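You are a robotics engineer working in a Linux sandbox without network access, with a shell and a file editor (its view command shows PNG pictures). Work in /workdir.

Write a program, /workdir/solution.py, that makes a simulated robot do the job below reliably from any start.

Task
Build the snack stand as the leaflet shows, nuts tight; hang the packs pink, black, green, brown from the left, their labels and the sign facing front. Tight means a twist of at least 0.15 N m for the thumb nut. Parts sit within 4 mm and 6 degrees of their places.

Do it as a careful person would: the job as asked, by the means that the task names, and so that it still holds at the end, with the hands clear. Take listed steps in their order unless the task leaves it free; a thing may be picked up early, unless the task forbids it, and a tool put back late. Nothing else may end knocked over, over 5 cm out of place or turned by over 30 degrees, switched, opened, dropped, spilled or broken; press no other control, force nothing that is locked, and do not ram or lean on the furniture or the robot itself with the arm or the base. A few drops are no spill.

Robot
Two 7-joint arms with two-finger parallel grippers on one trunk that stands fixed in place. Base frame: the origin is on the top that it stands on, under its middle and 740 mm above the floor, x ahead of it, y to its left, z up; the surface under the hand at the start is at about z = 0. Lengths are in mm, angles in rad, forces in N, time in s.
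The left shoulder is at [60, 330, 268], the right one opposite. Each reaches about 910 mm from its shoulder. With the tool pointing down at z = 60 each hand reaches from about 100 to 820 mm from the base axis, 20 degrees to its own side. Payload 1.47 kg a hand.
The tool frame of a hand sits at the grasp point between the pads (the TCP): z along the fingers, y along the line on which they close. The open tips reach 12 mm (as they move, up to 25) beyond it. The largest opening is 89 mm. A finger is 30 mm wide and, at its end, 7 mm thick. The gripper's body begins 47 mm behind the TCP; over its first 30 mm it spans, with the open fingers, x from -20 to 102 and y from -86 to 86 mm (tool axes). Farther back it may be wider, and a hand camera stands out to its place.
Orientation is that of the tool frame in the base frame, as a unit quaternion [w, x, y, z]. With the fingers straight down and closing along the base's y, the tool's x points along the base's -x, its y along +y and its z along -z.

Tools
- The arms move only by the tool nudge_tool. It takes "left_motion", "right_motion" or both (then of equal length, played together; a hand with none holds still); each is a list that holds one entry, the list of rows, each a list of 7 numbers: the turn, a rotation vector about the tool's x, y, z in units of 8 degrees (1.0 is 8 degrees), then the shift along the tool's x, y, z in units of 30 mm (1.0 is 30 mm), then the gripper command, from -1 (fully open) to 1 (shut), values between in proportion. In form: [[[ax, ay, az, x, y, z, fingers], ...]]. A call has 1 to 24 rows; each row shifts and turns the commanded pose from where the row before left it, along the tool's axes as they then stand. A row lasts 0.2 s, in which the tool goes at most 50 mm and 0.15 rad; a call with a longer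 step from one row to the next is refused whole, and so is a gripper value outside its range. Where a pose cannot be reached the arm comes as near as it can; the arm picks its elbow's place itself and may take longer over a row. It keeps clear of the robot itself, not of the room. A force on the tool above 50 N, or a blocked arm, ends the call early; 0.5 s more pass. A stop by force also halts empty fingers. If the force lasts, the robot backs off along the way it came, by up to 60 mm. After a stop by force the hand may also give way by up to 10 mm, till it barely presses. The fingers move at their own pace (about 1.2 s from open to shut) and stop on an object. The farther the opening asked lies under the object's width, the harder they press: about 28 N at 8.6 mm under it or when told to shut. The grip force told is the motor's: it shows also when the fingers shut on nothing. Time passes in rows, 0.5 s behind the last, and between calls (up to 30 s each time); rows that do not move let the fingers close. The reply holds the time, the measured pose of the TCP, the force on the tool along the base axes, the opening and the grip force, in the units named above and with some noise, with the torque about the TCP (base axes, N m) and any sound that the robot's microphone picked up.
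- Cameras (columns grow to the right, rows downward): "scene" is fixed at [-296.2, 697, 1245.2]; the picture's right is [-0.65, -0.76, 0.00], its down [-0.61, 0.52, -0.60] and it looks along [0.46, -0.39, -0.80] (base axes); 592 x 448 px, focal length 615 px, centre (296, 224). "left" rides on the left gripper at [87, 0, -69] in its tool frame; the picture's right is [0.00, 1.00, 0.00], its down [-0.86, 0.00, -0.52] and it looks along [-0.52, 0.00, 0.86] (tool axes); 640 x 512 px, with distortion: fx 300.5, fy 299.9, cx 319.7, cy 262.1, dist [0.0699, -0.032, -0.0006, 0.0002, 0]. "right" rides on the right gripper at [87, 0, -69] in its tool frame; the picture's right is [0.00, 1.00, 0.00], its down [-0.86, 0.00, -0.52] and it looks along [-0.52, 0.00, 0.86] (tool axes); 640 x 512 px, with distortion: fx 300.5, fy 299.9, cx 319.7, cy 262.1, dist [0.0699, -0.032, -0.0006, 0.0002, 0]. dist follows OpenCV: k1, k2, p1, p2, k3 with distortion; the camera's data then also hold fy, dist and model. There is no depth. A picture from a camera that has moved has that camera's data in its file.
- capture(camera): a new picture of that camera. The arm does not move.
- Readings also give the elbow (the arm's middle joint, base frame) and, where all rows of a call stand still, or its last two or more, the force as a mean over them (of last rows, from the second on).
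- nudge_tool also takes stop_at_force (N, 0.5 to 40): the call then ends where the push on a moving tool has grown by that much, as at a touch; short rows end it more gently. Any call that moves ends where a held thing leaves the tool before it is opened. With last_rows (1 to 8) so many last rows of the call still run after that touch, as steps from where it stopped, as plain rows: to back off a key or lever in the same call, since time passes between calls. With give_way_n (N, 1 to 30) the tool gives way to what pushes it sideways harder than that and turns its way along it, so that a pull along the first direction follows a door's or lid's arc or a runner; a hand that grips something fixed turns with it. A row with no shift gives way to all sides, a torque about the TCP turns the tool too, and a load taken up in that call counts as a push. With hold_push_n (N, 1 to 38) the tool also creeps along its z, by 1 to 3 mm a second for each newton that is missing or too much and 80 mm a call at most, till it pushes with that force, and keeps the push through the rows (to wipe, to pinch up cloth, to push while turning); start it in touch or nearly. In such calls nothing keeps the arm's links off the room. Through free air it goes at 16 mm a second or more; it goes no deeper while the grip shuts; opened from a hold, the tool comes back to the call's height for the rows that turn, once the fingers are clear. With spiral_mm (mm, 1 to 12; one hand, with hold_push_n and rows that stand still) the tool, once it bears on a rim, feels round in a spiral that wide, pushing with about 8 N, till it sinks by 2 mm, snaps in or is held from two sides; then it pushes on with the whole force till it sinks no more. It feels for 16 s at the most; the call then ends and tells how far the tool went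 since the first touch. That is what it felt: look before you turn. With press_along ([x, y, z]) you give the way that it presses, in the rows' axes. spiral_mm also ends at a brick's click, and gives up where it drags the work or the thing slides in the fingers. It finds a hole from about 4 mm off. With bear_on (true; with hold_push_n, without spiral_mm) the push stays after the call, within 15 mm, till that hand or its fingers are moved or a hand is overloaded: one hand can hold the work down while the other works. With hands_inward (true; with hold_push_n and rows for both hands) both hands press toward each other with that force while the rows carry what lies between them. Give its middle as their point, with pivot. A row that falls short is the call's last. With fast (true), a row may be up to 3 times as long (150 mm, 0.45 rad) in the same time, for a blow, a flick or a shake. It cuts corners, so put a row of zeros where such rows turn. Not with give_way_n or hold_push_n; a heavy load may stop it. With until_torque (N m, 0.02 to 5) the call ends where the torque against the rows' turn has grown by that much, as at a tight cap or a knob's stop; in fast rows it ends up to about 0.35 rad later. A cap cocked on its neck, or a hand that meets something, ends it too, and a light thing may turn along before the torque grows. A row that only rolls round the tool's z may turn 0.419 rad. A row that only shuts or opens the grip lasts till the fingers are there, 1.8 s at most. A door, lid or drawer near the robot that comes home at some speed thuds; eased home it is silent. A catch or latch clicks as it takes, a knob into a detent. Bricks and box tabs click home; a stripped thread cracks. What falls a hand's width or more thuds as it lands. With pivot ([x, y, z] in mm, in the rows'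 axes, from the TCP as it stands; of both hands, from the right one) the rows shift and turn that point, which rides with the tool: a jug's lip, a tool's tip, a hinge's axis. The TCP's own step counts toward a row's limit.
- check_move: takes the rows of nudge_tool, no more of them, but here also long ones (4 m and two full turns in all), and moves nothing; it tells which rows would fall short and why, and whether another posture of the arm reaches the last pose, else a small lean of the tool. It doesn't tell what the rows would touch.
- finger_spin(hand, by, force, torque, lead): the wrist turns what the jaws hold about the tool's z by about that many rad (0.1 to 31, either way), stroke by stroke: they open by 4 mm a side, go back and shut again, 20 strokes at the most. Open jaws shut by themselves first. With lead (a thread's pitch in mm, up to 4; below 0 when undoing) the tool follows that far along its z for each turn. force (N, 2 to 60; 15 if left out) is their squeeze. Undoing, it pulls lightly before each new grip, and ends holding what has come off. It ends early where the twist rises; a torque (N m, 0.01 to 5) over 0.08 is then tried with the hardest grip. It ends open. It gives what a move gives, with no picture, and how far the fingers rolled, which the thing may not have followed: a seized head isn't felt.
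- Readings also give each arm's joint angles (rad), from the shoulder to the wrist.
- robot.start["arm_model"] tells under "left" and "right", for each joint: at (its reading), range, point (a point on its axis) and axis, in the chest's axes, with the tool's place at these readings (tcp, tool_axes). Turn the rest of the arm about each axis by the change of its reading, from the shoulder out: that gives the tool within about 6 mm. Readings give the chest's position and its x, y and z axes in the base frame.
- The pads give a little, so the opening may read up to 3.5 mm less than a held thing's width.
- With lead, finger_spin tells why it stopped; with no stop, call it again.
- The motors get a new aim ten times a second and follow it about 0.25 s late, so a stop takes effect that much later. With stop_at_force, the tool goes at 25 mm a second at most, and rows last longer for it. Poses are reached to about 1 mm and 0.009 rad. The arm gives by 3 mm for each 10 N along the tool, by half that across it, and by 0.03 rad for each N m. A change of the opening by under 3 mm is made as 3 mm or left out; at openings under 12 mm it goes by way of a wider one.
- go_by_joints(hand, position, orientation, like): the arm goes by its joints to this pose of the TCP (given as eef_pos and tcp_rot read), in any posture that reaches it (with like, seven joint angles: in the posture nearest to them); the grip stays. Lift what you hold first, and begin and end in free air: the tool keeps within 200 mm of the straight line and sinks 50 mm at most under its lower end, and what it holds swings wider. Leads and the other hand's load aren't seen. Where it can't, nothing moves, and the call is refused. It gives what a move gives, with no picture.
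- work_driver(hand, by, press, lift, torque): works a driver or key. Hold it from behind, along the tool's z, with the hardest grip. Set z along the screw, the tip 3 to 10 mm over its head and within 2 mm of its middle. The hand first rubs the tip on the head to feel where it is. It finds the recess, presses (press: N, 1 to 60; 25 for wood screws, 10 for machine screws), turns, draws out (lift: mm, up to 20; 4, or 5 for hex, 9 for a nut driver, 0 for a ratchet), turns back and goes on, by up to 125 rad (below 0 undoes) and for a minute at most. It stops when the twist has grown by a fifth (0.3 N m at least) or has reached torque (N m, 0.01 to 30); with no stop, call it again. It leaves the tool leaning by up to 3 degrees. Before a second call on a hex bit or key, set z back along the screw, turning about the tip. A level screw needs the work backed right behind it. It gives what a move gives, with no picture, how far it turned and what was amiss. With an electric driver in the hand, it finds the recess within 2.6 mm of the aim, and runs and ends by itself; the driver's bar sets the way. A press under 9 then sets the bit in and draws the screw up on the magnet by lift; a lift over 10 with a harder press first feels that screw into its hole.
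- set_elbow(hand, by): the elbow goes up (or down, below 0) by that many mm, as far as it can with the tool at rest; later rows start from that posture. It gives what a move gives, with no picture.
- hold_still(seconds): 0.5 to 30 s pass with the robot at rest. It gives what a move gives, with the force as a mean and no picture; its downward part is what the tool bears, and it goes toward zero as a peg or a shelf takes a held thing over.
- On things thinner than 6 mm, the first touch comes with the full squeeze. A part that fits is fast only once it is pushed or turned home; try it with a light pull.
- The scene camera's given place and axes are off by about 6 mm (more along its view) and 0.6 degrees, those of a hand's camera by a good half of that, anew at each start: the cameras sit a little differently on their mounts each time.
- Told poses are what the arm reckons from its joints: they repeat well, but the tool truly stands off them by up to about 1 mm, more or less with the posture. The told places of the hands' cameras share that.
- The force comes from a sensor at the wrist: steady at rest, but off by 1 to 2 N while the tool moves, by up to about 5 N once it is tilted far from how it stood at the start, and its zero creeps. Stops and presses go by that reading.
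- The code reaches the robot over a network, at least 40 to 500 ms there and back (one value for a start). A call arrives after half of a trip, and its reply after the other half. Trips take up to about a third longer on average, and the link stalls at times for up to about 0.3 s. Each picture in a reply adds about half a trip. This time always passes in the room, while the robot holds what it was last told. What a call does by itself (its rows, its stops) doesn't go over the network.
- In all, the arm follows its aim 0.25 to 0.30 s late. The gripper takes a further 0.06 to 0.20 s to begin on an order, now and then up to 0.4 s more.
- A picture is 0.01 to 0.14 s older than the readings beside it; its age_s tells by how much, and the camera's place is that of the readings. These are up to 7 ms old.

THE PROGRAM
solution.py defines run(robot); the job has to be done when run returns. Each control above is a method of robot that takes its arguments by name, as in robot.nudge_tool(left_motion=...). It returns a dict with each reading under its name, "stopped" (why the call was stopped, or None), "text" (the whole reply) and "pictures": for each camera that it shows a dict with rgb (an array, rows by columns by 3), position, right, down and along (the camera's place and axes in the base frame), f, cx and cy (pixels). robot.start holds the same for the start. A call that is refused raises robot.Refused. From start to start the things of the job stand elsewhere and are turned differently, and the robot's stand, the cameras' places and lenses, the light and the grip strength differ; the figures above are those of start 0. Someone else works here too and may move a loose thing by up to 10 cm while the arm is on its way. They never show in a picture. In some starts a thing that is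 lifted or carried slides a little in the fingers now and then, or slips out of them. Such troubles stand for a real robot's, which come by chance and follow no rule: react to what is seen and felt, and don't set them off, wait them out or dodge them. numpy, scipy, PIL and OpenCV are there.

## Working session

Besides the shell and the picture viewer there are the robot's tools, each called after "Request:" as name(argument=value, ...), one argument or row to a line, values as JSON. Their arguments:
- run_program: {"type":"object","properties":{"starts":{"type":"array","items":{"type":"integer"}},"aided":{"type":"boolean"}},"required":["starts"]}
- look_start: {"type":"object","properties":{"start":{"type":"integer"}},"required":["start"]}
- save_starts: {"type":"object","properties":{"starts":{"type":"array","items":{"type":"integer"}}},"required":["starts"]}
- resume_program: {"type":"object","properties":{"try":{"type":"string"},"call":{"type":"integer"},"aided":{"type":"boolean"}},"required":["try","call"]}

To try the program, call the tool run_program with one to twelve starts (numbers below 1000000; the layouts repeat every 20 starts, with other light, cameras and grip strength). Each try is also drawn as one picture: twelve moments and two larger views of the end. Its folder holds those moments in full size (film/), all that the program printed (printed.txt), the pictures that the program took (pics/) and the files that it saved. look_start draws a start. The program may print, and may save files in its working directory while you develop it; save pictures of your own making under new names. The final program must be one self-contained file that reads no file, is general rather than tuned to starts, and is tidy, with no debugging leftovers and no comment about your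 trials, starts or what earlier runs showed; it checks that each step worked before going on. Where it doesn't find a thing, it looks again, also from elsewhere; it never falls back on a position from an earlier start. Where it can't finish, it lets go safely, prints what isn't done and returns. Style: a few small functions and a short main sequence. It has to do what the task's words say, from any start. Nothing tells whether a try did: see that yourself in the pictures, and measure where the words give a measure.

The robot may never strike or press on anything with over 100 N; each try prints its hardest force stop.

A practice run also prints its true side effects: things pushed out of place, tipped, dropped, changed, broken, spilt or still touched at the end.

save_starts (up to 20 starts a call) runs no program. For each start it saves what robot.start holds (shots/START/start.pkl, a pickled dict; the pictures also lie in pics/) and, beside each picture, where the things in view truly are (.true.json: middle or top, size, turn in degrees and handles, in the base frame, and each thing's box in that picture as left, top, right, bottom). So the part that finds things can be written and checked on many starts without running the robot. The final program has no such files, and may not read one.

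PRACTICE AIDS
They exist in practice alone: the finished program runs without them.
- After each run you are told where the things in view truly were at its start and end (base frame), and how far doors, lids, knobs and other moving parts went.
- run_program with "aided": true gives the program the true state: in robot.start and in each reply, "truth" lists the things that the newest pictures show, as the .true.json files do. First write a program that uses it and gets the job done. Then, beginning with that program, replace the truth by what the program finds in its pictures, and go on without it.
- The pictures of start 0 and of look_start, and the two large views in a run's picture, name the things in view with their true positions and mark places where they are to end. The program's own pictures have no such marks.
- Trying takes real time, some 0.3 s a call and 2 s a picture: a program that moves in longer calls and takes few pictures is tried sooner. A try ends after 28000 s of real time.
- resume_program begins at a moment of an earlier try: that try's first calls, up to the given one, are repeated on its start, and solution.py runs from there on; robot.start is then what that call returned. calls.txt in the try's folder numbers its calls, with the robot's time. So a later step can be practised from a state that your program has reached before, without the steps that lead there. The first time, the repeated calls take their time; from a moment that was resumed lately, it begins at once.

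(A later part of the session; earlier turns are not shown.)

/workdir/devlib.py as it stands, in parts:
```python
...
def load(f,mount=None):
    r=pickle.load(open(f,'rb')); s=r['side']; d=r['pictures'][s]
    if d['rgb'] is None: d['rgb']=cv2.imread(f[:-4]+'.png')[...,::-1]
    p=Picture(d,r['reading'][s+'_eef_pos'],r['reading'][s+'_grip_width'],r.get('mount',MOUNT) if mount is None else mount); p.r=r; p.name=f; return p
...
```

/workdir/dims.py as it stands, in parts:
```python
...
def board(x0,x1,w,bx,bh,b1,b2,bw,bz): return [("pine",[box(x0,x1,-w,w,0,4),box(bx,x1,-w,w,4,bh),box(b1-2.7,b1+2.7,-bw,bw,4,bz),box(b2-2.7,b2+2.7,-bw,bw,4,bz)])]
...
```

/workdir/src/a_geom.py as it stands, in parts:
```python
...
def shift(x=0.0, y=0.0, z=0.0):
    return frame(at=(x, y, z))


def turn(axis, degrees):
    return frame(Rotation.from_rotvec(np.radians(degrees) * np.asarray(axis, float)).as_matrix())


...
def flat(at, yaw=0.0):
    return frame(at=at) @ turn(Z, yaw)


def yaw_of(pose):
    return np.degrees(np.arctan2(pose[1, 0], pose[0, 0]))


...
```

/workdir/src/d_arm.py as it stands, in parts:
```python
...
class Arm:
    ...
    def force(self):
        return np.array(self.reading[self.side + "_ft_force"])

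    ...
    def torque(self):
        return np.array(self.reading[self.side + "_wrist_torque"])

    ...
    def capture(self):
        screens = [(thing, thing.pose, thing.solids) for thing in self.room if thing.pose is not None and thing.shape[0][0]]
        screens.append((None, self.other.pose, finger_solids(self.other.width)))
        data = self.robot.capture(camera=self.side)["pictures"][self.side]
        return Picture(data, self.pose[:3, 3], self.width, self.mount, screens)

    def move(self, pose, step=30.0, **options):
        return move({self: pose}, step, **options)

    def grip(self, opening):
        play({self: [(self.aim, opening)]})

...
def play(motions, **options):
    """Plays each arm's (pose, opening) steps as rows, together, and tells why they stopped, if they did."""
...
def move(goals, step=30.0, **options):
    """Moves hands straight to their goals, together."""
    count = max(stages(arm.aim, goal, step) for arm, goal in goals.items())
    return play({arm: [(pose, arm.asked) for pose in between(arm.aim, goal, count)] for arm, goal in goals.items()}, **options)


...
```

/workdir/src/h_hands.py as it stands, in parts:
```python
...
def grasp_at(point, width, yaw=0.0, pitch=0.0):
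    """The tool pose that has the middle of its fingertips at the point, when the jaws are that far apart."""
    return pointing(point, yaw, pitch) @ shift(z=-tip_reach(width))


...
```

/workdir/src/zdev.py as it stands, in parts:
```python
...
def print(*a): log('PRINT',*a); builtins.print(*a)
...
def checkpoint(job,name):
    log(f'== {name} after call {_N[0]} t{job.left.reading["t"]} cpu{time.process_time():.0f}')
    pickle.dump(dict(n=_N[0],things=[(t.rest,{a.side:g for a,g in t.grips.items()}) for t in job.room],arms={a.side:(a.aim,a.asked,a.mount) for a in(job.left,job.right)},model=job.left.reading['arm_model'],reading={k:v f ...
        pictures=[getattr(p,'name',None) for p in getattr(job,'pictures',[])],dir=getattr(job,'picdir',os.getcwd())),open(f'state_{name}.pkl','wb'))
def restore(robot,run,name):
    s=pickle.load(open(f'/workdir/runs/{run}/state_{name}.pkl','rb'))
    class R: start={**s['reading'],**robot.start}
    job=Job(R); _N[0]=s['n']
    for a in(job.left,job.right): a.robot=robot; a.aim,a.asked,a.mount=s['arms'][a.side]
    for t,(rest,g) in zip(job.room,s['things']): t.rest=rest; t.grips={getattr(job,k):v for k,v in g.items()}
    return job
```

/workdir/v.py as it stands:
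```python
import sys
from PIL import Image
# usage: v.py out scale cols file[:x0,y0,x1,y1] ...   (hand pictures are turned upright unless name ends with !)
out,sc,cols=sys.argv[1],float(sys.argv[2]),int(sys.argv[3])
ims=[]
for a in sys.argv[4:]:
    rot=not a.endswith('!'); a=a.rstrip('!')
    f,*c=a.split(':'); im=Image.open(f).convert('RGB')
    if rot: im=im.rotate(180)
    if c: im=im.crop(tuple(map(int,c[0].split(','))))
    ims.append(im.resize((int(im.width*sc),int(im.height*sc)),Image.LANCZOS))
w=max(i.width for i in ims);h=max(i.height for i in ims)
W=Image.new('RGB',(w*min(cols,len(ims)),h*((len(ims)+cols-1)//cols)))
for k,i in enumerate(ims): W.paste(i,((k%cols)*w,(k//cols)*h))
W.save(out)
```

```bash
cd /workdir && cat > tmp/t.py <<'E'
from devlib import *
for f in sorted(glob.glob('runs/023_start112/*.pkl')):
    r=pickle.load(open(f,'rb'))
    if 'truth' in r: print(f[-8:],[(t['name'][:4],t['centre'],t['yaw'],t.get('foot_top_z')) for t in r['truth'] if t['name'] in('post','thumb nut') and t['centre'][2]>100 and t['centre'][1]>0])
print([t for t in r['truth'] if t['name'] in('post','thumb nut','stand base')])
E
./py tmp/t.py; W=250 ./lg 015_start112 "post check" 30; ls runs/023_start112/ runs/023_start112/pics | head -40; cat runs/023_start112/printed.txt
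```

```text
128l.pkl [('post', [327.0, 182.0, 103.0], -90.0, [6.0, 199.0]), ('thum', [327.0, 182.0, 198.0], 178.0, [192.0, 204.0])]
130l.pkl [('post', [326.0, 182.0, 103.0], -133.0, [6.0, 199.0]), ('thum', [326.0, 183.0, 198.0], 135.0, [192.0, 204.0])]
134l.pkl [('post', [327.0, 182.0, 103.0], 72.0, [6.0, 199.0]), ('thum', [327.0, 183.0, 198.0], -25.0, [192.0, 204.0])]
136l.pkl [('post', [327.0, 182.0, 103.0], -90.0, [6.0, 199.0]), ('thum', [327.0, 182.0, 198.0], 164.0, [192.0, 204.0])]
138l.pkl [('post', [327.0, 182.0, 103.0], 111.0, [6.0, 199.0]), ('thum', [327.0, 182.0, 198.0], -2.0, [192.0, 204.0])]
140l.pkl [('post', [327.0, 182.0, 103.0], -46.0, [6.0, 199.0]), ('thum', [327.0, 182.0, 198.0], -168.0, [192.0, 204.0])]
 * post check [478.9 346.1 4.2] y-2.1 z[0. 0.] 0.73 [1.04 -0.01 -0.93 0.41 -0.27 0.]
 #32 l nudge1 t46.8 p[490.6 347.4 301.4] y0.2 z[0.15 0.] w40.5/0 F[0.1 -0.2 0.4] M[0.03 0.02 0.] 
 #33 l go_by t47.9 p[478.5 345.7 217.2] y-2.3 z[0. -0.] w40.5/0 F[-0.2 -0.3 0.2] [-1.2 -0.4 1.1 2.2 0.4 1.1 2.8] 
 #34 picture 034l
 * post check [478.7 345.9 4.2] y-2.1 z[-0. -0.] 0.71 [-0.15 -0.22 -0. 0.03 -0.17 0.]
 #35 l nudge5 t49.6 p[478.2 345.5 197.] y-2.3 z[0. -0.] w40.5/0 F[-0.1 -0.1 0.3] M[0.02 -0.01 0.] saf6 
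 #36 l nudge9 t52.0 p[477.6 345.7 171.4] y-2.3 z[0. -0.] w40.5/0 F[0.1 0.1 -0.2] M[0. 0.03 0.01] saf6 
 #37 l nudge1 t53.4 p[477.9 345.9 172.4] y-2.3 z[0. -0.] w16.0/26 F[0.1 -0.1 0.1] M[0.03 0.01 0.] 
 #38 l nudge9 t55.8 p[478.6 346. 242.7] y-2.3 z[0. -0.] w16.0/26 F[-0.1 0.6 -0.5] M[-0.06 -0.02 0.] 
 #39 l go_by t57.3 p[478.1 347. 392.6] y-2.3 z[0. -0.] w16.0/26 F[-0.3 -0.1 -1.] [-1.3 -0.4 1. 1.8 0.3 1.6 2.8] 
 #40 l go_by t64.1 p[326.6 182.5 243.7] y0.0 z[0. 0.] w16.0/26 F[-0.2 0. -0.9] [0.5 -0.6 -0. 2.5 -0. 1.2 -2.6] 
 #41 l nudge2 t65.1 p[327.1 182.1 211.3] y0.0 z[0. 0.] w16.0/26 F[-0.5 -0.3 -0.8] M[0.04 -0.07 -0.01] 
 #42 picture 042l
 * post in hand [328.3 182.6 43.] y0.0 z[-0.01 -0.] 0.85 [0.02 -0.03 0.35 -0.16 -0.41 -0.01]
 * socket check [326.9 182. 35.6] y0.4 z[-0. -0.] 0.8 [0.02 0.01 0. 0. -0. -0.]
 #43 l nudge1 t66.1 p[326.6 182.3 211.7] y-0.0 z[-0. -0.01] w16.0/26 F[-0.4 -0.3 -1.] M[0.05 -0.07 0.] 
 #44 l nudge1 t66.8 p[327. 182.3 207.2] y-0.0 z[-0. -0.01] w16.0/26 F[-0.6 -0.1 -0.8] M[0.03 -0.07 0.01] 
 #45 picture 045l
 * post in hand [325.2 181.8 39.] y0.0 z[0.01 0.] 0.84 [0.25 -0.05 -0.1 0.16 0.51 0.]
 * socket check [326.9 182.2 35.6] y0.4 z[-0. -0.] 0.8 [-0.03 0.18 0. -0. -0. -0.]
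 #46 l nudge1 t67.8 p[328.6 182.4 206.8] y-0.0 z[-0. -0.01] w16.0/26 F[-0.4 -0.1 -1.] M[0.03 -0.05 0.] 
 #47 l nudge12 t69.5 p[328.7 182.2 204.6] y-0.0 z[-0. -0.01] w16.0/26 F[0.2 0.1 0.1] M[-0.02 0.01 0.] saf4 stopped in row 6 (left hand): F
 * left 8.23
 #48 l nudge1 t70.3 p[328.9 183.7 206.] y0.0 z[-0.01 0.] w16.0/26 F[0.1 -0.1 -1.] M[0.02 0.02 0.] 
 #49 l nudge12 t71.9 p[329.9 182.9 204.8] y0.0 z[-0.01 0.] w16.0/26 F[-0.3 0. 0.1] M[0.04 -0.04 -0.01] saf4 stopped in row 5 (left hand): F
 * left 8.43
 #50 l nudge1 t72.6 p[328.7 184. 206.2] y-0.0 z[-0.02 -0.01] w16.0/26 F[-0.2 -0.1 -1.] M[0.02 -0.01 0.] 
 #51 l nudge12 t75.6 p[328.3 183.5 193.8] y-0.0 z[-0.01 -0.01] w16.0/26 F[0.4 -0.1 -0.8] M[-0.05 0.03 0.] saf4 
 * left -2.57
 #52 l nudge24 t81.1 p[329.2 183.3 174.7] y-0.0 z[-0.01 -0.01] w16.0/26 F[-0.9 0.6 7.9] M[0.03 0.12 0.] saf20 
runs/023_start112/:
128l.pkl
128l.png
130l.pkl
130l.png
134l.pkl
134l.png
136l.pkl
136l.png
138l.pkl
138l.png
140l.pkl
140l.png
calls.txt
film
film.png
log.txt
pics
printed.txt
solution.py
state_spun.pkl

runs/023_start112/pics:
157_left.json
157_left.png
161_left.json
161_left.png
163_left.json
163_left.png
168_left.json
168_left.png
171_left.json
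171_left.png
173_left.json
173_left.png
176_left.json
176_left.pngTraceback (most recent call last):
  File "/workdir/tmp/t.py", line 5, in <module>
    print([t for t in r['truth'] if t['name'] in('post','thumb nut','stand base')])
                      ~^^^^^^^^^
KeyError: 'truth'
```

```bash
cd /workdir
cat > exp.py <<'E'
def tn(arm):
    p=arm.capture(); log('TRUE',[(t['name'][:4],t['centre'],t['yaw'],t.get('foot_top_z')) for t in p.truth if t['name'] in ('post','stand base') and t['centre'][0]<400]); return p
def run(robot):
    job=restore(robot,'015_start112','post1'); _N[0]=52
    arm=job.left; arm.aim=arm.pose; arm.asked=0
    start=arm.aim
    for dz in (-6,-12,-18,-24,-30):
        arm.move(shift(z=dz)@start,1.5,stop_at_force=30); log(arm.reading['text'].split('\n')[-3:] if 'sound' in arm.reading['text'] else '')
        if arm.force[2]>38: break
    tn(arm)
    arm.move(start,4)
    arm.move(start@turn(Z,20),4)
    tn(arm)
    arm.move(shift(z=6)@start@turn(Z,20),1,stop_at_force=3)
    tn(arm)
E
echo
```

```text
(no output)
```

Request:
resume_program(
  try="015_start112",
  call=52,
  aided=true,
)

```text
start 112: the program ran to its end; ended at 95 s after 11 calls; force stops 0; side effects: show post0 is still touched; picture: runs/024_start112/film.png
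truly, at the start (base frame, mm): stand base middle [305.0, -8.0, 18.0], turned -90.0 degrees; post middle [479.0, 346.0, 101.0], turned -92.0 degrees; post middle [476.0, 282.0, 101.0], turned -92.0 degrees; notched rail middle [433.0, -6.0, 29.0], turned -92.0 degrees; stand sign middle [491.0, -8.0, 50.0], turned -92.0 degrees; hook middle [316.0, 352.0, 27.0], turned -92.0 degrees; pink wafer hang pack middle [351.0, -328.0, 77.0], turned -95.0 degrees; hook middle [314.0, 288.0, 27.0], turned -92.0 degrees; spiral biscuit hang pack middle [227.0, -317.0, 77.0], turned -95.0 degrees; hook middle [391.0, 349.0, 26.0], turned -92.0 degrees; green wafer hang pack middle [413.0, -334.0, 77.0], turned -95.0 degrees; hook middle [389.0, 285.0, 26.0], turned -92.0 degrees; chocolate wafer hang pack middle [290.0, -322.0, 77.0], turned -95.0 degrees; thumb nut middle [251.0, 354.0, 10.0], turned -92.0 degrees; thumb nut middle [249.0, 290.0, 10.0], turned -92.0 degrees; rail rest middle [455.0, -7.0, 13.0], turned -92.0 degrees
truly, at the end (base frame, mm): stand base middle [303.0, -8.0, 18.0], turned -89.0 degrees; post middle [326.0, 183.0, 130.0], turned -108.0 degrees; post middle [476.0, 282.0, 101.0], turned -92.0 degrees; notched rail middle [433.0, -6.0, 29.0], turned -92.0 degrees; stand sign middle [491.0, -8.0, 50.0], turned -92.0 degrees; hook middle [316.0, 352.0, 27.0], turned -92.0 degrees; pink wafer hang pack middle [351.0, -328.0, 77.0], turned -95.0 degrees; hook middle [314.0, 288.0, 27.0], turned -92.0 degrees; spiral biscuit hang pack middle [227.0, -317.0, 77.0], turned -95.0 degrees; hook middle [391.0, 349.0, 27.0], turned -92.0 degrees; green wafer hang pack middle [413.0, -334.0, 77.0], turned -95.0 degrees; hook middle [389.0, 285.0, 26.0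], turned -92.0 degrees; chocolate wafer hang pack middle [290.0, -322.0, 77.0], turned -95.0 degrees; thumb nut middle [251.0, 354.0, 10.0], turned -92.0 degrees; thumb nut middle [249.0, 290.0, 10.0], turned -92.0 degrees; parts board middle [365.0, 318.0, 15.0], turned -92.0 degrees
```

```bash
cd /workdir && W=420 ./lg 024_start112
```

```text
 #53 l nudge4 t82.5 p[331. 181.6 174.4] y-0.0 z[-0.008 -0.006] w16.0/26 F[-2.9 1.5 18.5] M[0.22 0.2 0.01] saf30 

 #54 l nudge5 t84.1 p[331.6 181.6 170.8] y-0.1 z[-0.002 -0.006] w16.0/26 F[-3.2 0.9 21.7] M[0.24 0.04 -0.02] saf30 

 #55 l nudge5 t85.7 p[332. 181.1 165.3] y0.0 z[0. -0.004] w16.0/26 F[-1.9 2.5 21.7] M[0.35 0.05 -0.01] saf30 

 #56 l nudge4 t87.0 p[332.4 181.7 159.2] y0.0 z[0.002 -0.006] w16.0/26 F[-0.8 1.5 22.3] M[0.34 0.04 -0.02] saf30 

 #57 l nudge5 t88.8 p[332.1 181.2 153.2] y0.0 z[0.002 -0.004] w16.0/26 F[-0.6 2.4 22.1] M[0.27 0.01 -0.01] saf30 

 #58 picture 058l
TRUE [('stan', [305.0, -8.0, 18.0], -90.0, [0.0, 36.0]), ('post', [329.0, 181.0, 103.0], -89.0, [6.0, 199.0])]
 #59 l nudge8 t91.2 p[327. 183.6 170.] y-0.0 z[-0.014 -0.006] w16.0/26 F[-0.3 -0.1 -0.8] M[0.03 -0.04 -0.01] 
 * re-based [2.235 0.328 4.63 0. 0. 0.]
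 #60 l nudge3 t92.3 p[329.1 183.4 174.2] y-20.0 z[-0.014 -0.008] w16.0/26 F[-1.4 -1.9 -1.1] M[-0.26 0.07 0.] 
 #61 picture 061l
TRUE [('stan', [303.0, -8.0, 18.0], -89.0, [0.0, 36.0]), ('post', [326.0, 184.0, 124.0], -108.0, [27.0, 221.0])]
 #62 l nudge7 t94.4 p[329.6 182.8 180.3] y-19.9 z[-0.014 -0.002] w16.0/26 F[-0.9 -1.1 -0.5] M[-0.1 0.08 0.] saf3 
 #63 picture 063l
TRUE [('stan', [303.0, -8.0, 18.0], -89.0, [0.0, 36.0]), ('post', [326.0, 183.0, 130.0], -108.0, [33.0, 227.0])]
```

```bash
cd /workdir && python v.py tmp/a.png 5 1 runs/022_start112/127l.png:100,180,380,340; grep -n -i "sound\|click\|thud" runs/0*/log.txt | head
```

```text
(no output)
```

View /workdir/tmp/a.png

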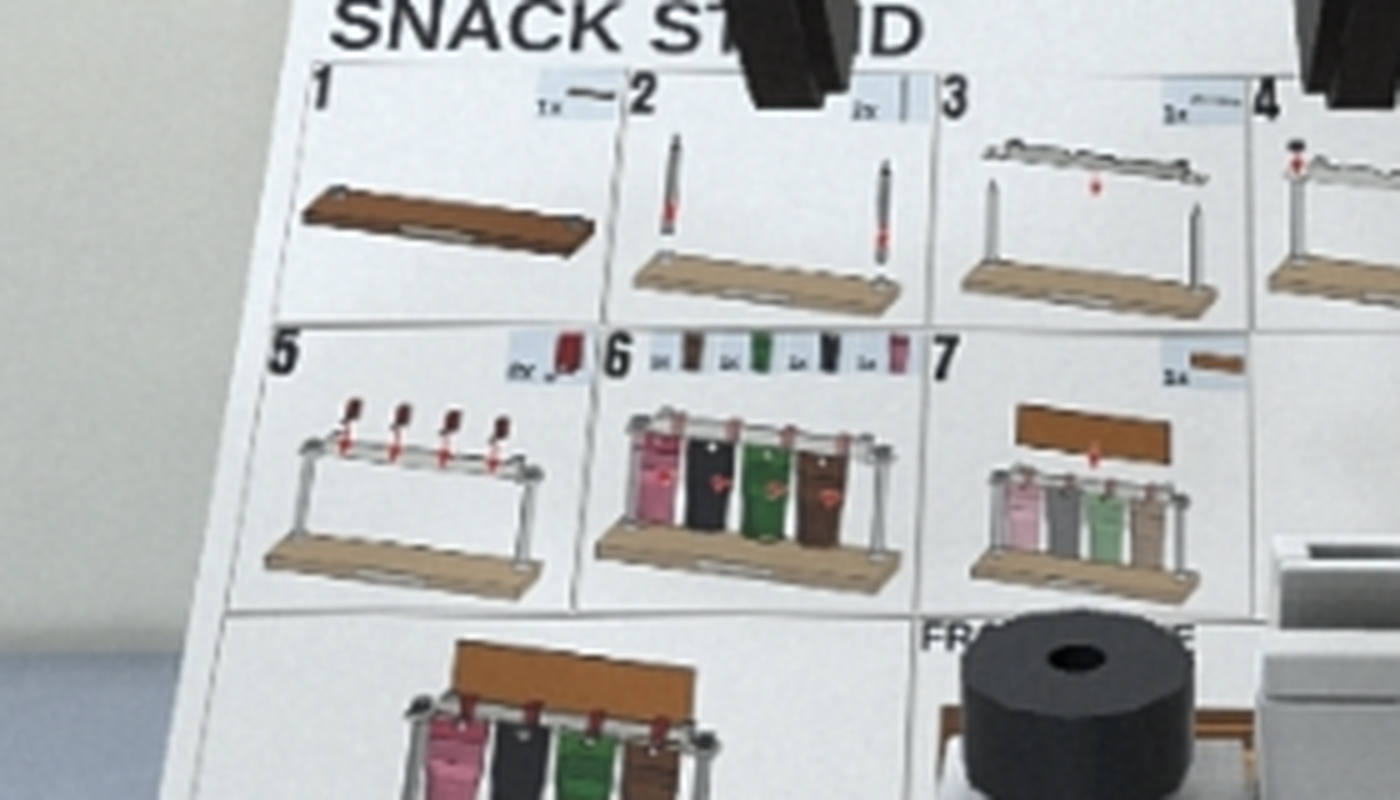

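```bash
cd /workdir && cat > exp.py <<'E'
def tn(arm):
    p=arm.capture(); log('TRUE',[(t['name'][:4],t['centre'],t['yaw'],t.get('foot_top_z')) for t in p.truth if t['name'] in ('post','thumb nut') and t['centre'][2]>100 and t['centre'][1]>0]); return p
def run(robot):
    job=restore(robot,'023_start112','spun')
    job.board.rest=flat(job.board.rest[:3,3]*(1,1,0),yaw_of(job.board.rest))
    arm=job.left; nut=job.nuts[0]
    axis=np.array([326.7,182.4,191.5])
    def at(a,dz=0): return shift(z=dz)@grasp_at(axis,26,-90+a)
    arm.move(at(22))
    for press in (3,6):
        steps=[]
        for s in range(3):
            steps+=[(at(22),0),(at(22,-press),0),(at(0,-press),0),(at(-22,-press),0),(at(-22),0),(at(-22),33),(at(0),33),(at(22),33)]
        log(play({arm:steps},until_torque=0.25))
        tn(arm)
    # firm push on top of the nut
    arm.move(at(0,25)); arm.grip(12)
    top=grasp_at((326.7,182.4,204),12,-90)
    arm.move(shift(z=3)@top)
    for dz in (-3,-8,-13,-17,-20):
        arm.move(shift(z=dz)@top,1.5,stop_at_force=30)
        if arm.force[2]>42: break
    tn(arm)
    arm.move(at(0,25),5); arm.grip(34); arm.move(at(22,25));arm.move(at(22),5)
    steps=[]
    for s in range(4):
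        steps+=[(at(22),0),(at(0),0),(at(-22),0),(at(-22),33),(at(0),33),(at(22),33)]
    log(play({arm:steps},until_torque=0.25))
    tn(arm)
    checkpoint(job,'spun')
E
echo
```

```text
(no output)
```

Request:
resume_program(
  try="023_start112",
  call=140,
  aided=true,
)

```text
start 112: the program ran to its end; ended at 300 s after 19 calls; force stops 0; side effects: none; picture: runs/025_start112/film.png
truly, at the start (base frame, mm): stand base middle [305.0, -8.0, 18.0], turned -90.0 degrees; post middle [479.0, 346.0, 101.0], turned -92.0 degrees; post middle [476.0, 282.0, 101.0], turned -92.0 degrees; notched rail middle [433.0, -6.0, 29.0], turned -92.0 degrees; stand sign middle [491.0, -8.0, 50.0], turned -92.0 degrees; hook middle [316.0, 352.0, 27.0], turned -92.0 degrees; pink wafer hang pack middle [351.0, -328.0, 77.0], turned -95.0 degrees; hook middle [314.0, 288.0, 27.0], turned -92.0 degrees; spiral biscuit hang pack middle [227.0, -317.0, 77.0], turned -95.0 degrees; hook middle [391.0, 349.0, 26.0], turned -92.0 degrees; green wafer hang pack middle [413.0, -334.0, 77.0], turned -95.0 degrees; hook middle [389.0, 285.0, 26.0], turned -92.0 degrees; chocolate wafer hang pack middle [290.0, -322.0, 77.0], turned -95.0 degrees; thumb nut middle [251.0, 354.0, 10.0], turned -92.0 degrees; thumb nut middle [249.0, 290.0, 10.0], turned -92.0 degrees; rail rest middle [455.0, -7.0, 13.0], turned -92.0 degrees
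truly, at the end (base frame, mm): stand base middle [305.0, -8.0, 18.0], turned -90.0 degrees; post middle [326.0, 183.0, 103.0], turned 153.0 degrees; post middle [328.0, -198.0, 103.0], turned -90.0 degrees; notched rail middle [333.0, -8.0, 193.0], turned -90.0 degrees; stand sign middle [491.0, -8.0, 50.0], turned -92.0 degrees; hook middle [316.0, 352.0, 27.0], turned -92.0 degrees; pink wafer hang pack middle [351.0, -328.0, 77.0], turned -95.0 degrees; hook middle [314.0, 288.0, 27.0], turned -92.0 degrees; spiral biscuit hang pack middle [227.0, -317.0, 77.0], turned -95.0 degrees; hook middle [391.0, 349.0, 27.0], turned -92.0 degrees; green wafer hang pack middle [413.0, -334.0, 77.0], turned -95.0 degrees; hook middle [389.0, 285.0, 27.0], turned -92.0 degrees; chocolate wafer hang pack middle [290.0, -322.0, 77.0], turned -95.0 degrees; thumb nut middle [251.0, 354.0, 10.0], turned -92.0 degrees; thumb nut middle [326.0, 183.0, 197.0], turned 129.0 degrees; parts board middle [365.0, 318.0, 15.0], turned -92.0 degrees
```

```bash
cd /workdir && W=420 ./lg 025_start112
```

```text
 #141 l nudge1 t256.4 p[327. 181.8 216.1] y-68.0 z[0.002 -0.001] w32.8/0 F[-0.2 0. -0.5] M[0. -0.02 -0.01] 
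 #142 l nudge24 t264.9 p[327.4 181.7 216.] y-67.4 z[-0.001 -0.004] w32.8/0 F[-0.3 -0.3 -0.4] M[0.05 -0.04 0.] {'until_torque': 0.25} 
None
 #143 picture 143l
TRUE [('post', [327.0, 182.0, 103.0], -52.0, [6.0, 199.0]), ('thum', [327.0, 182.0, 198.0], 60.0, [192.0, 204.0])]
 #144 l nudge24 t273.9 p[327.1 181.9 215.9] y-67.6 z[0.002 -0.001] w32.3/0 F[-0.2 -0.1 -0.5] M[0.02 -0.04 -0.02] {'until_torque': 0.25} 
None
 #145 picture 145l
TRUE [('post', [326.0, 182.0, 103.0], -57.0, [6.0, 199.0]), ('thum', [326.0, 182.0, 197.0], -70.0, [191.0, 203.0])]
 #146 l nudge4 t275.4 p[326.2 181.7 241.1] y-90.0 z[0.004 -0.001] w32.3/0 F[-0.5 -0.4 -0.5] M[0.06 -0.05 0.] 
 #147 l nudge1 t276.5 p[326.2 181.7 241.1] y-89.8 z[0.004 -0.001] w11.6/0 F[-0.3 -0.3 -0.4] M[0.05 -0.03 -0.01] 
 #148 l nudge1 t277.3 p[326.2 182.1 231.6] y-89.8 z[0.004 -0.001] w11.6/0 F[-0.2 -0.3 -0.2] M[0.05 -0.01 0.] 
 #149 l nudge4 t278.7 p[327.3 181.3 228.5] y-89.8 z[0.006 -0.003] w11.6/0 F[-0.3 0. 5.1] M[0.08 0.09 -0.01] saf30 
 #150 l nudge4 t280.1 p[328.2 180.4 228.7] y-90.0 z[0.008 -0.003] w11.6/0 F[-0.7 -0.2 13.5] M[0.1 0.18 0.] saf30 
 #151 l nudge4 t281.4 p[329.4 179.8 228.] y-90.0 z[0.017 -0.006] w12.7/2 F[-1. -0.4 19.9] M[0.12 0.13 -0.02] saf30 
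 * re-based [-2.6 2.7 -12.077 -0.972 -0.324 0.]
 #152 l nudge12 t284.4 p[331. 179.3 227.7] y-89.8 z[0.013 -0.001] w7.6/4 F[-4.9 0. 45.2] M[0.28 0.18 -0.03] saf30 
 #153 picture 153l
TRUE [('post', [331.0, 181.0, 102.0], -57.0, [5.0, 199.0]), ('thum', [336.0, 179.0, 197.0], -70.0, [190.0, 204.0])]
 #154 l nudge6 t286.4 p[324.1 184.5 229.2] y-89.8 z[-0.016 0.004] w6.0/0 F[-0.2 0. -0.4] M[0. -0.02 -0.02] stopped in row 6 (left hand): the held thing left the tool; the commanded pose is now the measured one 
 * re-based [2.1 -2.6 0. 0.891 0.243 -0.162]
 #155 l nudge1 t287.6 p[324.1 184.5 229.3] y-89.8 z[-0.016 0.004] w33.6/0 F[-0.2 0. -0.2] M[0.01 -0.03 -0.02] 
 #156 l nudge4 t288.9 p[326.5 182.5 240.9] y-68.0 z[0. 0.007] w33.6/0 F[-0.2 -0.2 -0.3] M[0.03 -0.03 -0.01] 
 #157 l nudge5 t290.5 p[326.9 182.1 216.2] y-68.1 z[0.001 0.004] w33.6/0 F[0.1 0.1 0.1] M[-0.01 0.03 -0.02] 
 #158 l nudge24 t299.9 p[326.7 182.2 215.9] y-67.8 z[0.003 0.001] w32.8/0 F[-0.1 -0.2 -0.4] M[0.03 -0.01 -0.01] {'until_torque': 0.25} 
None
 #159 picture 159l
TRUE [('post', [326.0, 183.0, 103.0], 153.0, [6.0, 199.0]), ('thum', [326.0, 183.0, 197.0], 129.0, [191.0, 203.0])]
== spun after call 159 t299.9 cpu1
```

```bash
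cd /workdir
cat > exp.py <<'E'
def tn(arm):
    p=arm.capture(); log('TRUE',[(t['name'][:4],t['centre'],t['yaw'],t.get('foot_top_z')) for t in p.truth if t['name'] in ('post','thumb nut') and t['centre'][2]>100 and t['centre'][1]>0]); return p
def run(robot):
    job=restore(robot,'025_start112','spun')
    arm=job.left; nut=job.nuts[0]
    axis=np.array([326.7,182.4,192.5])
    def at(a,dz=0): return shift(z=dz)@grasp_at(axis,26,-90+a)
    arm.move(at(23))
    press=4
    for k in range(20):
        steps=[]
        for s in range(3):
            steps+=[(at(23),0),(at(23,-press),0),(at(0,-press),0),(at(-23,-press),0),(at(-23),0),(at(-23),33),(at(0),33),(at(23),33)]
        stop=play({arm:steps},until_torque=0.12)
        if k%2 or stop: tn(arm)
        if stop: break
    log(arm.reading['text'])
    checkpoint(job,'spun')
E
echo
```

```text
(no output)
```

Request:
resume_program(
  try="025_start112",
  call=159,
  aided=true,
)

```text
start 112: the program ran to its end; ended at 423 s after 22 calls; force stops 0; side effects: show nut1 is still touched; picture: runs/026_start112/film.png
truly, at the start (base frame, mm): stand base middle [305.0, -8.0, 18.0], turned -90.0 degrees; post middle [479.0, 346.0, 101.0], turned -92.0 degrees; post middle [476.0, 282.0, 101.0], turned -92.0 degrees; notched rail middle [433.0, -6.0, 29.0], turned -92.0 degrees; stand sign middle [491.0, -8.0, 50.0], turned -92.0 degrees; hook middle [316.0, 352.0, 27.0], turned -92.0 degrees; pink wafer hang pack middle [351.0, -328.0, 77.0], turned -95.0 degrees; hook middle [314.0, 288.0, 27.0], turned -92.0 degrees; spiral biscuit hang pack middle [227.0, -317.0, 77.0], turned -95.0 degrees; hook middle [391.0, 349.0, 26.0], turned -92.0 degrees; green wafer hang pack middle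 [413.0, -334.0, 77.0], turned -95.0 degrees; hook middle [389.0, 285.0, 26.0], turned -92.0 degrees; chocolate wafer hang pack middle [290.0, -322.0, 77.0], turned -95.0 degrees; thumb nut middle [251.0, 354.0, 10.0], turned -92.0 degrees; thumb nut middle [249.0, 290.0, 10.0], turned -92.0 degrees; rail rest middle [455.0, -7.0, 13.0], turned -92.0 degrees
truly, at the end (base frame, mm): stand base middle [305.0, -8.0, 18.0], turned -90.0 degrees; post middle [327.0, 182.0, 103.0], turned 92.0 degrees; post middle [326.0, -198.0, 103.0], turned -91.0 degrees; notched rail middle [332.0, -8.0, 193.0], turned -91.0 degrees; stand sign middle [491.0, -8.0, 50.0], turned -92.0 degrees; hook middle [316.0, 352.0, 27.0], turned -92.0 degrees; pink wafer hang pack middle [351.0, -328.0, 77.0], turned -95.0 degrees; hook middle [314.0, 288.0, 27.0], turned -92.0 degrees; spiral biscuit hang pack middle [227.0, -317.0, 77.0], turned -95.0 degrees; hook middle [391.0, 349.0, 27.0], turned -92.0 degrees; green wafer hang pack middle [413.0, -334.0, 77.0], turned -95.0 degrees; hook middle [389.0, 285.0, 27.0], turned -92.0 degrees; chocolate wafer hang pack middle [290.0, -322.0, 77.0], turned -95.0 degrees; thumb nut middle [251.0, 354.0, 10.0], turned -92.0 degrees; thumb nut middle [327.0, 182.0, 192.0], turned 4.0 degrees; parts board middle [365.0, 318.0, 15.0], turned -92.0 degrees
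```

```bash
cd /workdir && W=420 ./lg 026_start112 | grep -v "picture\|^right_\|^chest"
```

```text
 #160 l nudge1 t300.8 p[326.8 182. 216.9] y-67.0 z[0.003 0.001] w32.8/0 F[-0.3 -0.3 -0.2] M[0.05 -0.03 0.] 
 #161 l nudge24 t309.7 p[326.5 182.1 217.1] y-66.7 z[0.001 0.002] w33.2/0 F[-0.7 -0.1 -0.5] M[-0.01 -0.09 -0.01] {'until_torque': 0.12} 
 #162 l nudge24 t318.7 p[326.9 182.3 216.9] y-66.7 z[0. 0.] w32.8/0 F[0.2 -0.3 -0.1] M[0.04 0.04 0.] {'until_torque': 0.12} 
TRUE [('post', [327.0, 182.0, 103.0], 145.0, [6.0, 199.0]), ('thum', [327.0, 182.0, 196.0], -147.0, [190.0, 202.0])]
 #164 l nudge24 t327.3 p[326.5 182.4 217.] y-66.7 z[-0.001 -0.002] w32.8/0 F[-0.5 0.2 -0.5] M[-0.03 -0.05 -0.01] {'until_torque': 0.12} 
 #165 l nudge24 t336.0 p[327. 182.4 216.6] y-66.7 z[0.001 -0.003] w32.8/0 F[-0.2 -0.1 -0.4] M[0.02 -0.03 -0.02] {'until_torque': 0.12} 
TRUE [('post', [327.0, 182.0, 103.0], 135.0, [6.0, 199.0]), ('thum', [327.0, 182.0, 196.0], -62.0, [190.0, 202.0])]
 #167 l nudge24 t345.3 p[326.5 182.1 216.8] y-66.7 z[0.001 -0.003] w32.8/0 F[0.2 -0.1 -0.6] M[0.03 0.02 -0.01] {'until_torque': 0.12} 
 #168 l nudge24 t353.5 p[326.7 182.1 216.9] y-66.7 z[0. 0.] w33.2/0 F[0. -0.2 0.] M[0.04 0.02 -0.01] {'until_torque': 0.12} 
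TRUE [('post', [326.0, 182.0, 103.0], 127.0, [6.0, 199.0]), ('thum', [326.0, 182.0, 195.0], 23.0, [189.0, 201.0])]
 #170 l nudge24 t361.6 p[326.8 181.7 217.3] y-66.7 z[0.001 0.002] w32.8/0 F[-0.1 0.1 -0.4] M[-0.01 -0.01 -0.01] {'until_torque': 0.12} 
 #171 l nudge24 t369.6 p[326.5 182.3 217.] y-66.9 z[0.001 0.002] w32.3/0 F[-0.2 -0.3 -0.2] M[0.06 -0.02 -0.01] {'until_torque': 0.12} 
TRUE [('post', [326.0, 182.0, 103.0], 119.0, [6.0, 199.0]), ('thum', [327.0, 182.0, 194.0], 109.0, [188.0, 200.0])]
 #173 l nudge24 t378.3 p[327.3 182.2 217.3] y-66.7 z[-0.004 0.001] w32.8/0 F[-0.2 0.3 -0.5] M[-0.05 -0.01 -0.02] {'until_torque': 0.12} 
 #174 l nudge24 t386.7 p[326.8 182.4 217.2] y-66.9 z[0.001 0.002] w32.8/0 F[-0.7 -0.4 -0.2] M[0.06 -0.09 0.] {'until_torque': 0.12} 
TRUE [('post', [327.0, 182.0, 103.0], 111.0, [6.0, 199.0]), ('thum', [327.0, 182.0, 193.0], -166.0, [187.0, 199.0])]
 #176 l nudge24 t395.9 p[327.2 182.5 217.] y-66.9 z[0.001 0.002] w32.8/0 F[0.2 0.2 -0.4] M[-0.01 0.04 -0.01] {'until_torque': 0.12} 
 #177 l nudge24 t405.0 p[326.8 182.9 216.6] y-66.8 z[-0.001 -0.002] w32.8/0 F[-0.3 -0.1 -0.6] M[0.02 -0.03 -0.01] {'until_torque': 0.12} 
TRUE [('post', [327.0, 182.0, 103.0], 101.0, [6.0, 199.0]), ('thum', [327.0, 182.0, 193.0], -81.0, [187.0, 199.0])]
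 #179 l nudge24 t415.0 p[326.6 182.4 216.9] y-66.8 z[0.001 -0.003] w33.6/0 F[-0.1 0.2 -0.3] M[-0.03 -0.02 -0.02] {'until_torque': 0.12} 
 #180 l nudge24 t422.7 p[327.4 182.2 217.2] y-112.2 z[0.004 -0.002] w26.0/26 F[0.2 -0.5 0.] M[0.11 0.06 0.01] {'until_torque': 0.12} stopped in row 21 (left hand): the torque grew by the amount asked; the commanded pose is now the measured one 
TRUE [('post', [327.0, 182.0, 103.0], 92.0, [6.0, 199.0]), ('thum', [327.0, 182.0, 192.0], 4.0, [186.0, 198.0])]
t: 422.7
left_eef_pos: [327.4, 182.2, 217.2]
left_tcp_rot: [0.002, 0.83, 0.558, 0.001]
left_ft_force: [0.2, -0.5, 0.0]
left_wrist_torque: [0.11, 0.06, 0.01]
left_grip_width: 26.0
left_gripper_force: 25.9
left_joint angles: [0.367, -0.572, 0.124, 2.588, 0.073, 1.119, 1.623]
left_elbow: [-50.1, 365.1, 543.1]
left joints allow a turn about the tool's z of: [5.934, -2.094]
stopped in row 21 (left hand): the torque grew by the amount asked; the commanded pose is now the measured one
== spun after call 181 t422.7 cpu1
```

```bash
cd /workdir && cat > exp.py <<'E'
def tn(arm):
    p=arm.capture(); log('TRUE',[(t['name'][:4],t['centre'],t['yaw'],t.get('foot_top_z')) for t in p.truth if t['name'] in ('post','thumb nut') and t['centre'][2]>100 and t['centre'][1]>0]); return p
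def run(robot):
    job=restore(robot,'026_start112','spun')
    arm=job.left; nut=job.nuts[0]
    axis=np.array([326.7,182.4,190.5])
    def at(a,dz=0): return shift(z=dz)@grasp_at(axis,26,-90+a)
    for k in range(2):
        arm.grip(33); arm.move(at(23)); arm.grip(0); arm.move(at(23,-4))
        for a in (19,15,11,7,0,-7,-15,-23):
            arm.move(at(a,-4))
            if a in (15,7,-7,-23): tn(arm)
            if abs(arm.torque[2])>0.25: break
        if abs(arm.torque[2])>0.25: break
    checkpoint(job,'spun')
E
echo
```

```text
(no output)
```

Request:
resume_program(
  try="026_start112",
  call=181,
  aided=true,
)

```text
start 112: the program ran to its end; ended at 431 s after 10 calls; force stops 0; side effects: show nut1 is still touched; picture: runs/027_start112/film.png
truly, at the start (base frame, mm): stand base middle [305.0, -8.0, 18.0], turned -90.0 degrees; post middle [479.0, 346.0, 101.0], turned -92.0 degrees; post middle [476.0, 282.0, 101.0], turned -92.0 degrees; notched rail middle [433.0, -6.0, 29.0], turned -92.0 degrees; stand sign middle [491.0, -8.0, 50.0], turned -92.0 degrees; hook middle [316.0, 352.0, 27.0], turned -92.0 degrees; pink wafer hang pack middle [351.0, -328.0, 77.0], turned -95.0 degrees; hook middle [314.0, 288.0, 27.0], turned -92.0 degrees; spiral biscuit hang pack middle [227.0, -317.0, 77.0], turned -95.0 degrees; hook middle [391.0, 349.0, 26.0], turned -92.0 degrees; green wafer hang pack middle [413.0, -334.0, 77.0], turned -95.0 degrees; hook middle [389.0, 285.0, 26.0], turned -92.0 degrees; chocolate wafer hang pack middle [290.0, -322.0, 77.0], turned -95.0 degrees; thumb nut middle [251.0, 354.0, 10.0], turned -92.0 degrees; thumb nut middle [249.0, 290.0, 10.0], turned -92.0 degrees; rail rest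 middle [455.0, -7.0, 13.0], turned -92.0 degrees
truly, at the end (base frame, mm): stand base middle [305.0, -8.0, 18.0], turned -90.0 degrees; post middle [328.0, 182.0, 103.0], turned 92.0 degrees; post middle [325.0, -198.0, 103.0], turned -91.0 degrees; notched rail middle [331.0, -8.0, 193.0], turned -91.0 degrees; stand sign middle [491.0, -8.0, 50.0], turned -92.0 degrees; hook middle [316.0, 352.0, 27.0], turned -92.0 degrees; pink wafer hang pack middle [351.0, -328.0, 77.0], turned -95.0 degrees; hook middle [314.0, 288.0, 27.0], turned -92.0 degrees; spiral biscuit hang pack middle [227.0, -317.0, 77.0], turned -95.0 degrees; hook middle [391.0, 349.0, 27.0], turned -92.0 degrees; green wafer hang pack middle [413.0, -334.0, 77.0], turned -95.0 degrees; hook middle [389.0, 285.0, 27.0], turned -92.0 degrees; chocolate wafer hang pack middle [290.0, -322.0, 77.0], turned -95.0 degrees; thumb nut middle [251.0, 354.0, 10.0], turned -92.0 degrees; thumb nut middle [328.0, 182.0, 192.0], turned -6.0 degrees; parts board middle [365.0, 318.0, 15.0], turned -92.0 degrees
```

```bash
cd /workdir && W=420 ./lg 027_start112 | grep -v "picture\|^right_\|^chest"
```

```text
 #182 l nudge1 t423.8 p[327.4 182.1 217.] y-112.2 z[0.003 -0.001] w32.8/0 F[0.3 -0.6 -0.5] M[0.11 0.07 -0.01] 
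 #183 l nudge7 t425.8 p[327.7 182.6 215.4] y-66.9 z[0.002 -0.001] w32.8/0 F[-0.1 -0.1 -0.7] M[0.03 -0.01 0.] 
 #184 l nudge1 t427.2 p[327.6 182.4 215.4] y-66.9 z[0.004 -0.001] w25.6/26 F[-0.1 -0.2 -0.7] M[0.02 -0.01 0.] 
 #185 l nudge1 t428.0 p[328.4 182.3 215.1] y-67.0 z[0.003 -0.002] w25.6/26 F[-1.4 1.3 6.8] M[0.07 0.17 -0.04] 
 #186 l nudge1 t428.8 p[328.1 182.3 215.] y-70.4 z[0.005 -0.006] w25.2/26 F[0.1 1.3 6.4] M[0.03 0.1 0.15] 
 #187 l nudge1 t429.6 p[329. 182.5 215.] y-74.5 z[0.005 -0.004] w25.2/26 F[-0.1 0.5 6.5] M[0.05 0.1 0.17] 
TRUE [('post', [328.0, 182.0, 103.0], 92.0, [6.0, 199.0]), ('thum', [329.0, 182.0, 192.0], 0.0, [186.0, 198.0])]
 #189 l nudge1 t430.6 p[328.6 182.4 215.] y-78.6 z[0.008 -0.006] w25.2/26 F[0.2 0.7 6.3] M[-0.01 -0.03 0.19] 
 #190 l nudge1 t431.3 p[328.3 181.9 215.1] y-82.5 z[0.007 -0.004] w25.2/26 F[0.3 0.5 6.4] M[0.06 0.02 0.29] 
TRUE [('post', [328.0, 182.0, 103.0], 92.0, [6.0, 199.0]), ('thum', [328.0, 182.0, 192.0], -6.0, [186.0, 198.0])]
== spun after call 191 t431.3 cpu1
```

```bash
cd /workdir && ls -l --time-style=full-iso runs/026_start112/*.pkl | awk '{print $7,$9}' | sed -n '1p;$p;7p'
cat > exp.py <<'E'
def tn(arm):
    p=arm.capture(); log('TRUE',[(t['name'][:4],t['centre'],t['yaw'],t.get('foot_top_z')) for t in p.truth if t['name'] in ('post','thumb nut','stand base','notched rail') and t['centre'][0]<400 and t['centre'][1]<220]); return p
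def run(robot):
    job=restore(robot,'027_start112','spun')
    arm=job.left; nut=job.nuts[0]
    axis=np.array([326.7,182.4,190.5])
    def at(a,dz=0): return shift(z=dz)@grasp_at(axis,26,-90+a)
    for a in (3,-1,-5,-10,-15,-23):
        arm.move(at(a,-4))
        if a in (-1,-10,-23): tn(arm)
    arm.move(at(-23))
    arm.grip(33); tn(arm)
    arm.move(at(23))
    log(play({arm:[(at(23),0),(at(23,-4),0),(at(0,-4),0),(at(-23,-4),0)]}))
    tn(arm)
    arm.move(at(-23))
    arm.grip(33); tn(arm)
E
echo
```

```text
13:20:33.469651618 runs/026_start112/163l.pkl
13:24:27.610502932 runs/026_start112/181l.pkl
13:24:27.610871422 runs/026_start112/state_spun.pkl
```

Request:
resume_program(
  try="027_start112",
  call=191,
  aided=true,
)

```text
start 112: the program ran to its end; ended at 445 s after 18 calls; force stops 0; side effects: none; picture: runs/028_start112/film.png
truly, at the start (base frame, mm): stand base middle [305.0, -8.0, 18.0], turned -90.0 degrees; post middle [479.0, 346.0, 101.0], turned -92.0 degrees; post middle [476.0, 282.0, 101.0], turned -92.0 degrees; notched rail middle [433.0, -6.0, 29.0], turned -92.0 degrees; stand sign middle [491.0, -8.0, 50.0], turned -92.0 degrees; hook middle [316.0, 352.0, 27.0], turned -92.0 degrees; pink wafer hang pack middle [351.0, -328.0, 77.0], turned -95.0 degrees; hook middle [314.0, 288.0, 27.0], turned -92.0 degrees; spiral biscuit hang pack middle [227.0, -317.0, 77.0], turned -95.0 degrees; hook middle [391.0, 349.0, 26.0], turned -92.0 degrees; green wafer hang pack middle [413.0, -334.0, 77.0], turned -95.0 degrees; hook middle [389.0, 285.0, 26.0], turned -92.0 degrees; chocolate wafer hang pack middle [290.0, -322.0, 77.0], turned -95.0 degrees; thumb nut middle [251.0, 354.0, 10.0], turned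 -92.0 degrees; thumb nut middle [249.0, 290.0, 10.0], turned -92.0 degrees; rail rest middle [455.0, -7.0, 13.0], turned -92.0 degrees
truly, at the end (base frame, mm): stand base middle [305.0, -8.0, 18.0], turned -90.0 degrees; post middle [327.0, 182.0, 103.0], turned 93.0 degrees; post middle [329.0, -198.0, 103.0], turned -92.0 degrees; notched rail middle [334.0, -8.0, 193.0], turned -90.0 degrees; stand sign middle [491.0, -8.0, 50.0], turned -92.0 degrees; hook middle [316.0, 352.0, 27.0], turned -92.0 degrees; pink wafer hang pack middle [351.0, -328.0, 77.0], turned -95.0 degrees; hook middle [314.0, 288.0, 27.0], turned -92.0 degrees; spiral biscuit hang pack middle [227.0, -317.0, 77.0], turned -95.0 degrees; hook middle [391.0, 349.0, 27.0], turned -92.0 degrees; green wafer hang pack middle [413.0, -334.0, 77.0], turned -95.0 degrees; hook middle [389.0, 285.0, 27.0], turned -92.0 degrees; chocolate wafer hang pack middle [290.0, -322.0, 77.0], turned -95.0 degrees; thumb nut middle [251.0, 354.0, 10.0], turned -92.0 degrees; thumb nut middle [327.0, 182.0, 192.0], turned -13.0 degrees; parts board middle [365.0, 318.0, 15.0], turned -92.0 degrees
```

```bash
cd /workdir && W=420 ./lg 028_start112 | grep -v "picture\|^right_\|^chest"
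```

```text
 #192 l nudge1 t432.2 p[328.3 181.9 214.6] y-86.2 z[0.006 0.] w25.2/26 F[0.3 0.9 5.7] M[-0.03 -0.01 0.27] 
 #193 l nudge1 t433.0 p[328.5 182. 214.5] y-90.3 z[0.01 -0.001] w25.6/26 F[0.1 0.9 6.3] M[0.05 0.02 0.35] 
TRUE [('stan', [305.0, -8.0, 18.0], -90.0, [0.0, 36.0]), ('post', [328.0, 182.0, 103.0], 92.0, [6.0, 199.0]), ('post', [325.0, -198.0, 103.0], -91.0, [6.0, 199.0]), ('notc', [331.0, -8.0, 193.0], -91.0, [178.0, 209.0]), ('thum', [329.0, 182.0, 192.0], -11.0, [186.0, 198.0])]
 #195 l nudge1 t433.9 p[328.5 181.8 214.3] y-94.1 z[0.007 -0.002] w25.6/26 F[0.3 0.3 5.8] M[0. -0.01 0.31] 
 #196 l nudge1 t434.7 p[328.5 181.7 214.1] y-99.4 z[0.007 0.001] w26.0/26 F[0.5 -0.8 4.1] M[-0.03 0. 0.26] 
TRUE [('stan', [305.0, -8.0, 18.0], -90.0, [0.0, 36.0]), ('post', [328.0, 182.0, 103.0], 92.0, [6.0, 199.0]), ('post', [325.0, -198.0, 103.0], -91.0, [6.0, 199.0]), ('notc', [331.0, -8.0, 193.0], -91.0, [178.0, 209.0]), ('thum', [329.0, 182.0, 192.0], -12.0, [186.0, 198.0])]
 #198 l nudge1 t435.6 p[328.5 182. 213.9] y-104.2 z[0.008 -0.004] w26.0/26 F[0.3 0.2 4.5] M[-0.02 -0.05 0.17] 
 #199 l nudge2 t436.6 p[328.5 181.7 213.5] y-112.8 z[0.007 -0.003] w25.6/26 F[-0.1 -0.6 3.5] M[-0.03 0.04 0.08] 
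TRUE [('stan', [305.0, -8.0, 18.0], -90.0, [0.0, 36.0]), ('post', [328.0, 182.0, 103.0], 92.0, [6.0, 199.0]), ('post', [325.0, -198.0, 103.0], -91.0, [6.0, 199.0]), ('notc', [332.0, -8.0, 193.0], -91.0, [178.0, 209.0]), ('thum', [329.0, 182.0, 192.0], -12.0, [186.0, 198.0])]
 #201 l nudge1 t437.6 p[327. 182. 214.6] y-113.0 z[0.008 -0.002] w25.2/26 F[0.3 -0.4 -0.5] M[-0.01 -0.09 0.01] 
 #202 l nudge1 t438.9 p[327.1 182. 214.6] y-113.0 z[0.008 -0.002] w32.3/0 F[0.2 0.1 -0.5] M[-0.02 0.04 -0.02] 
TRUE [('stan', [305.0, -8.0, 18.0], -90.0, [0.0, 36.0]), ('post', [326.0, 182.0, 103.0], 93.0, [6.0, 199.0]), ('post', [329.0, -198.0, 103.0], -91.0, [6.0, 199.0]), ('notc', [334.0, -8.0, 193.0], -90.0, [178.0, 208.0]), ('thum', [327.0, 182.0, 192.0], -10.0, [186.0, 198.0])]
 #204 l nudge7 t441.0 p[327.8 182. 215.5] y-67.0 z[0.004 0.002] w32.3/0 F[0. -0.3 -0.3] M[0.05 0.01 -0.01] 
 #205 l nudge4 t443.0 p[328.5 182.2 213.4] y-112.8 z[0.004 -0.007] w25.6/26 F[0.1 -0.5 4.5] M[0.01 0.04 0.13] 
None
TRUE [('stan', [305.0, -8.0, 18.0], -90.0, [0.0, 36.0]), ('post', [328.0, 182.0, 103.0], 92.0, [6.0, 199.0]), ('post', [325.0, -198.0, 103.0], -92.0, [6.0, 199.0]), ('notc', [331.0, -8.0, 193.0], -91.0, [178.0, 209.0]), ('thum', [329.0, 182.0, 192.0], -15.0, [186.0, 198.0])]
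 #207 l nudge1 t443.9 p[327.5 182.2 214.7] y-112.8 z[0.003 -0.001] w25.6/26 F[-0.1 -0.5 -0.6] M[-0.05 -0.08 0.] 
 #208 l nudge1 t444.9 p[327.5 182.2 215.2] y-112.8 z[0.003 -0.001] w32.8/0 F[-0.2 -0.1 -0.5] M[0.02 -0.02 -0.01] 
TRUE [('stan', [305.0, -8.0, 18.0], -90.0, [0.0, 36.0]), ('post', [327.0, 182.0, 103.0], 93.0, [6.0, 199.0]), ('post', [329.0, -198.0, 103.0], -92.0, [6.0, 199.0]), ('notc', [334.0, -8.0, 193.0], -90.0, [178.0, 208.0]), ('thum', [327.0, 182.0, 192.0], -13.0, [186.0, 198.0])]
```

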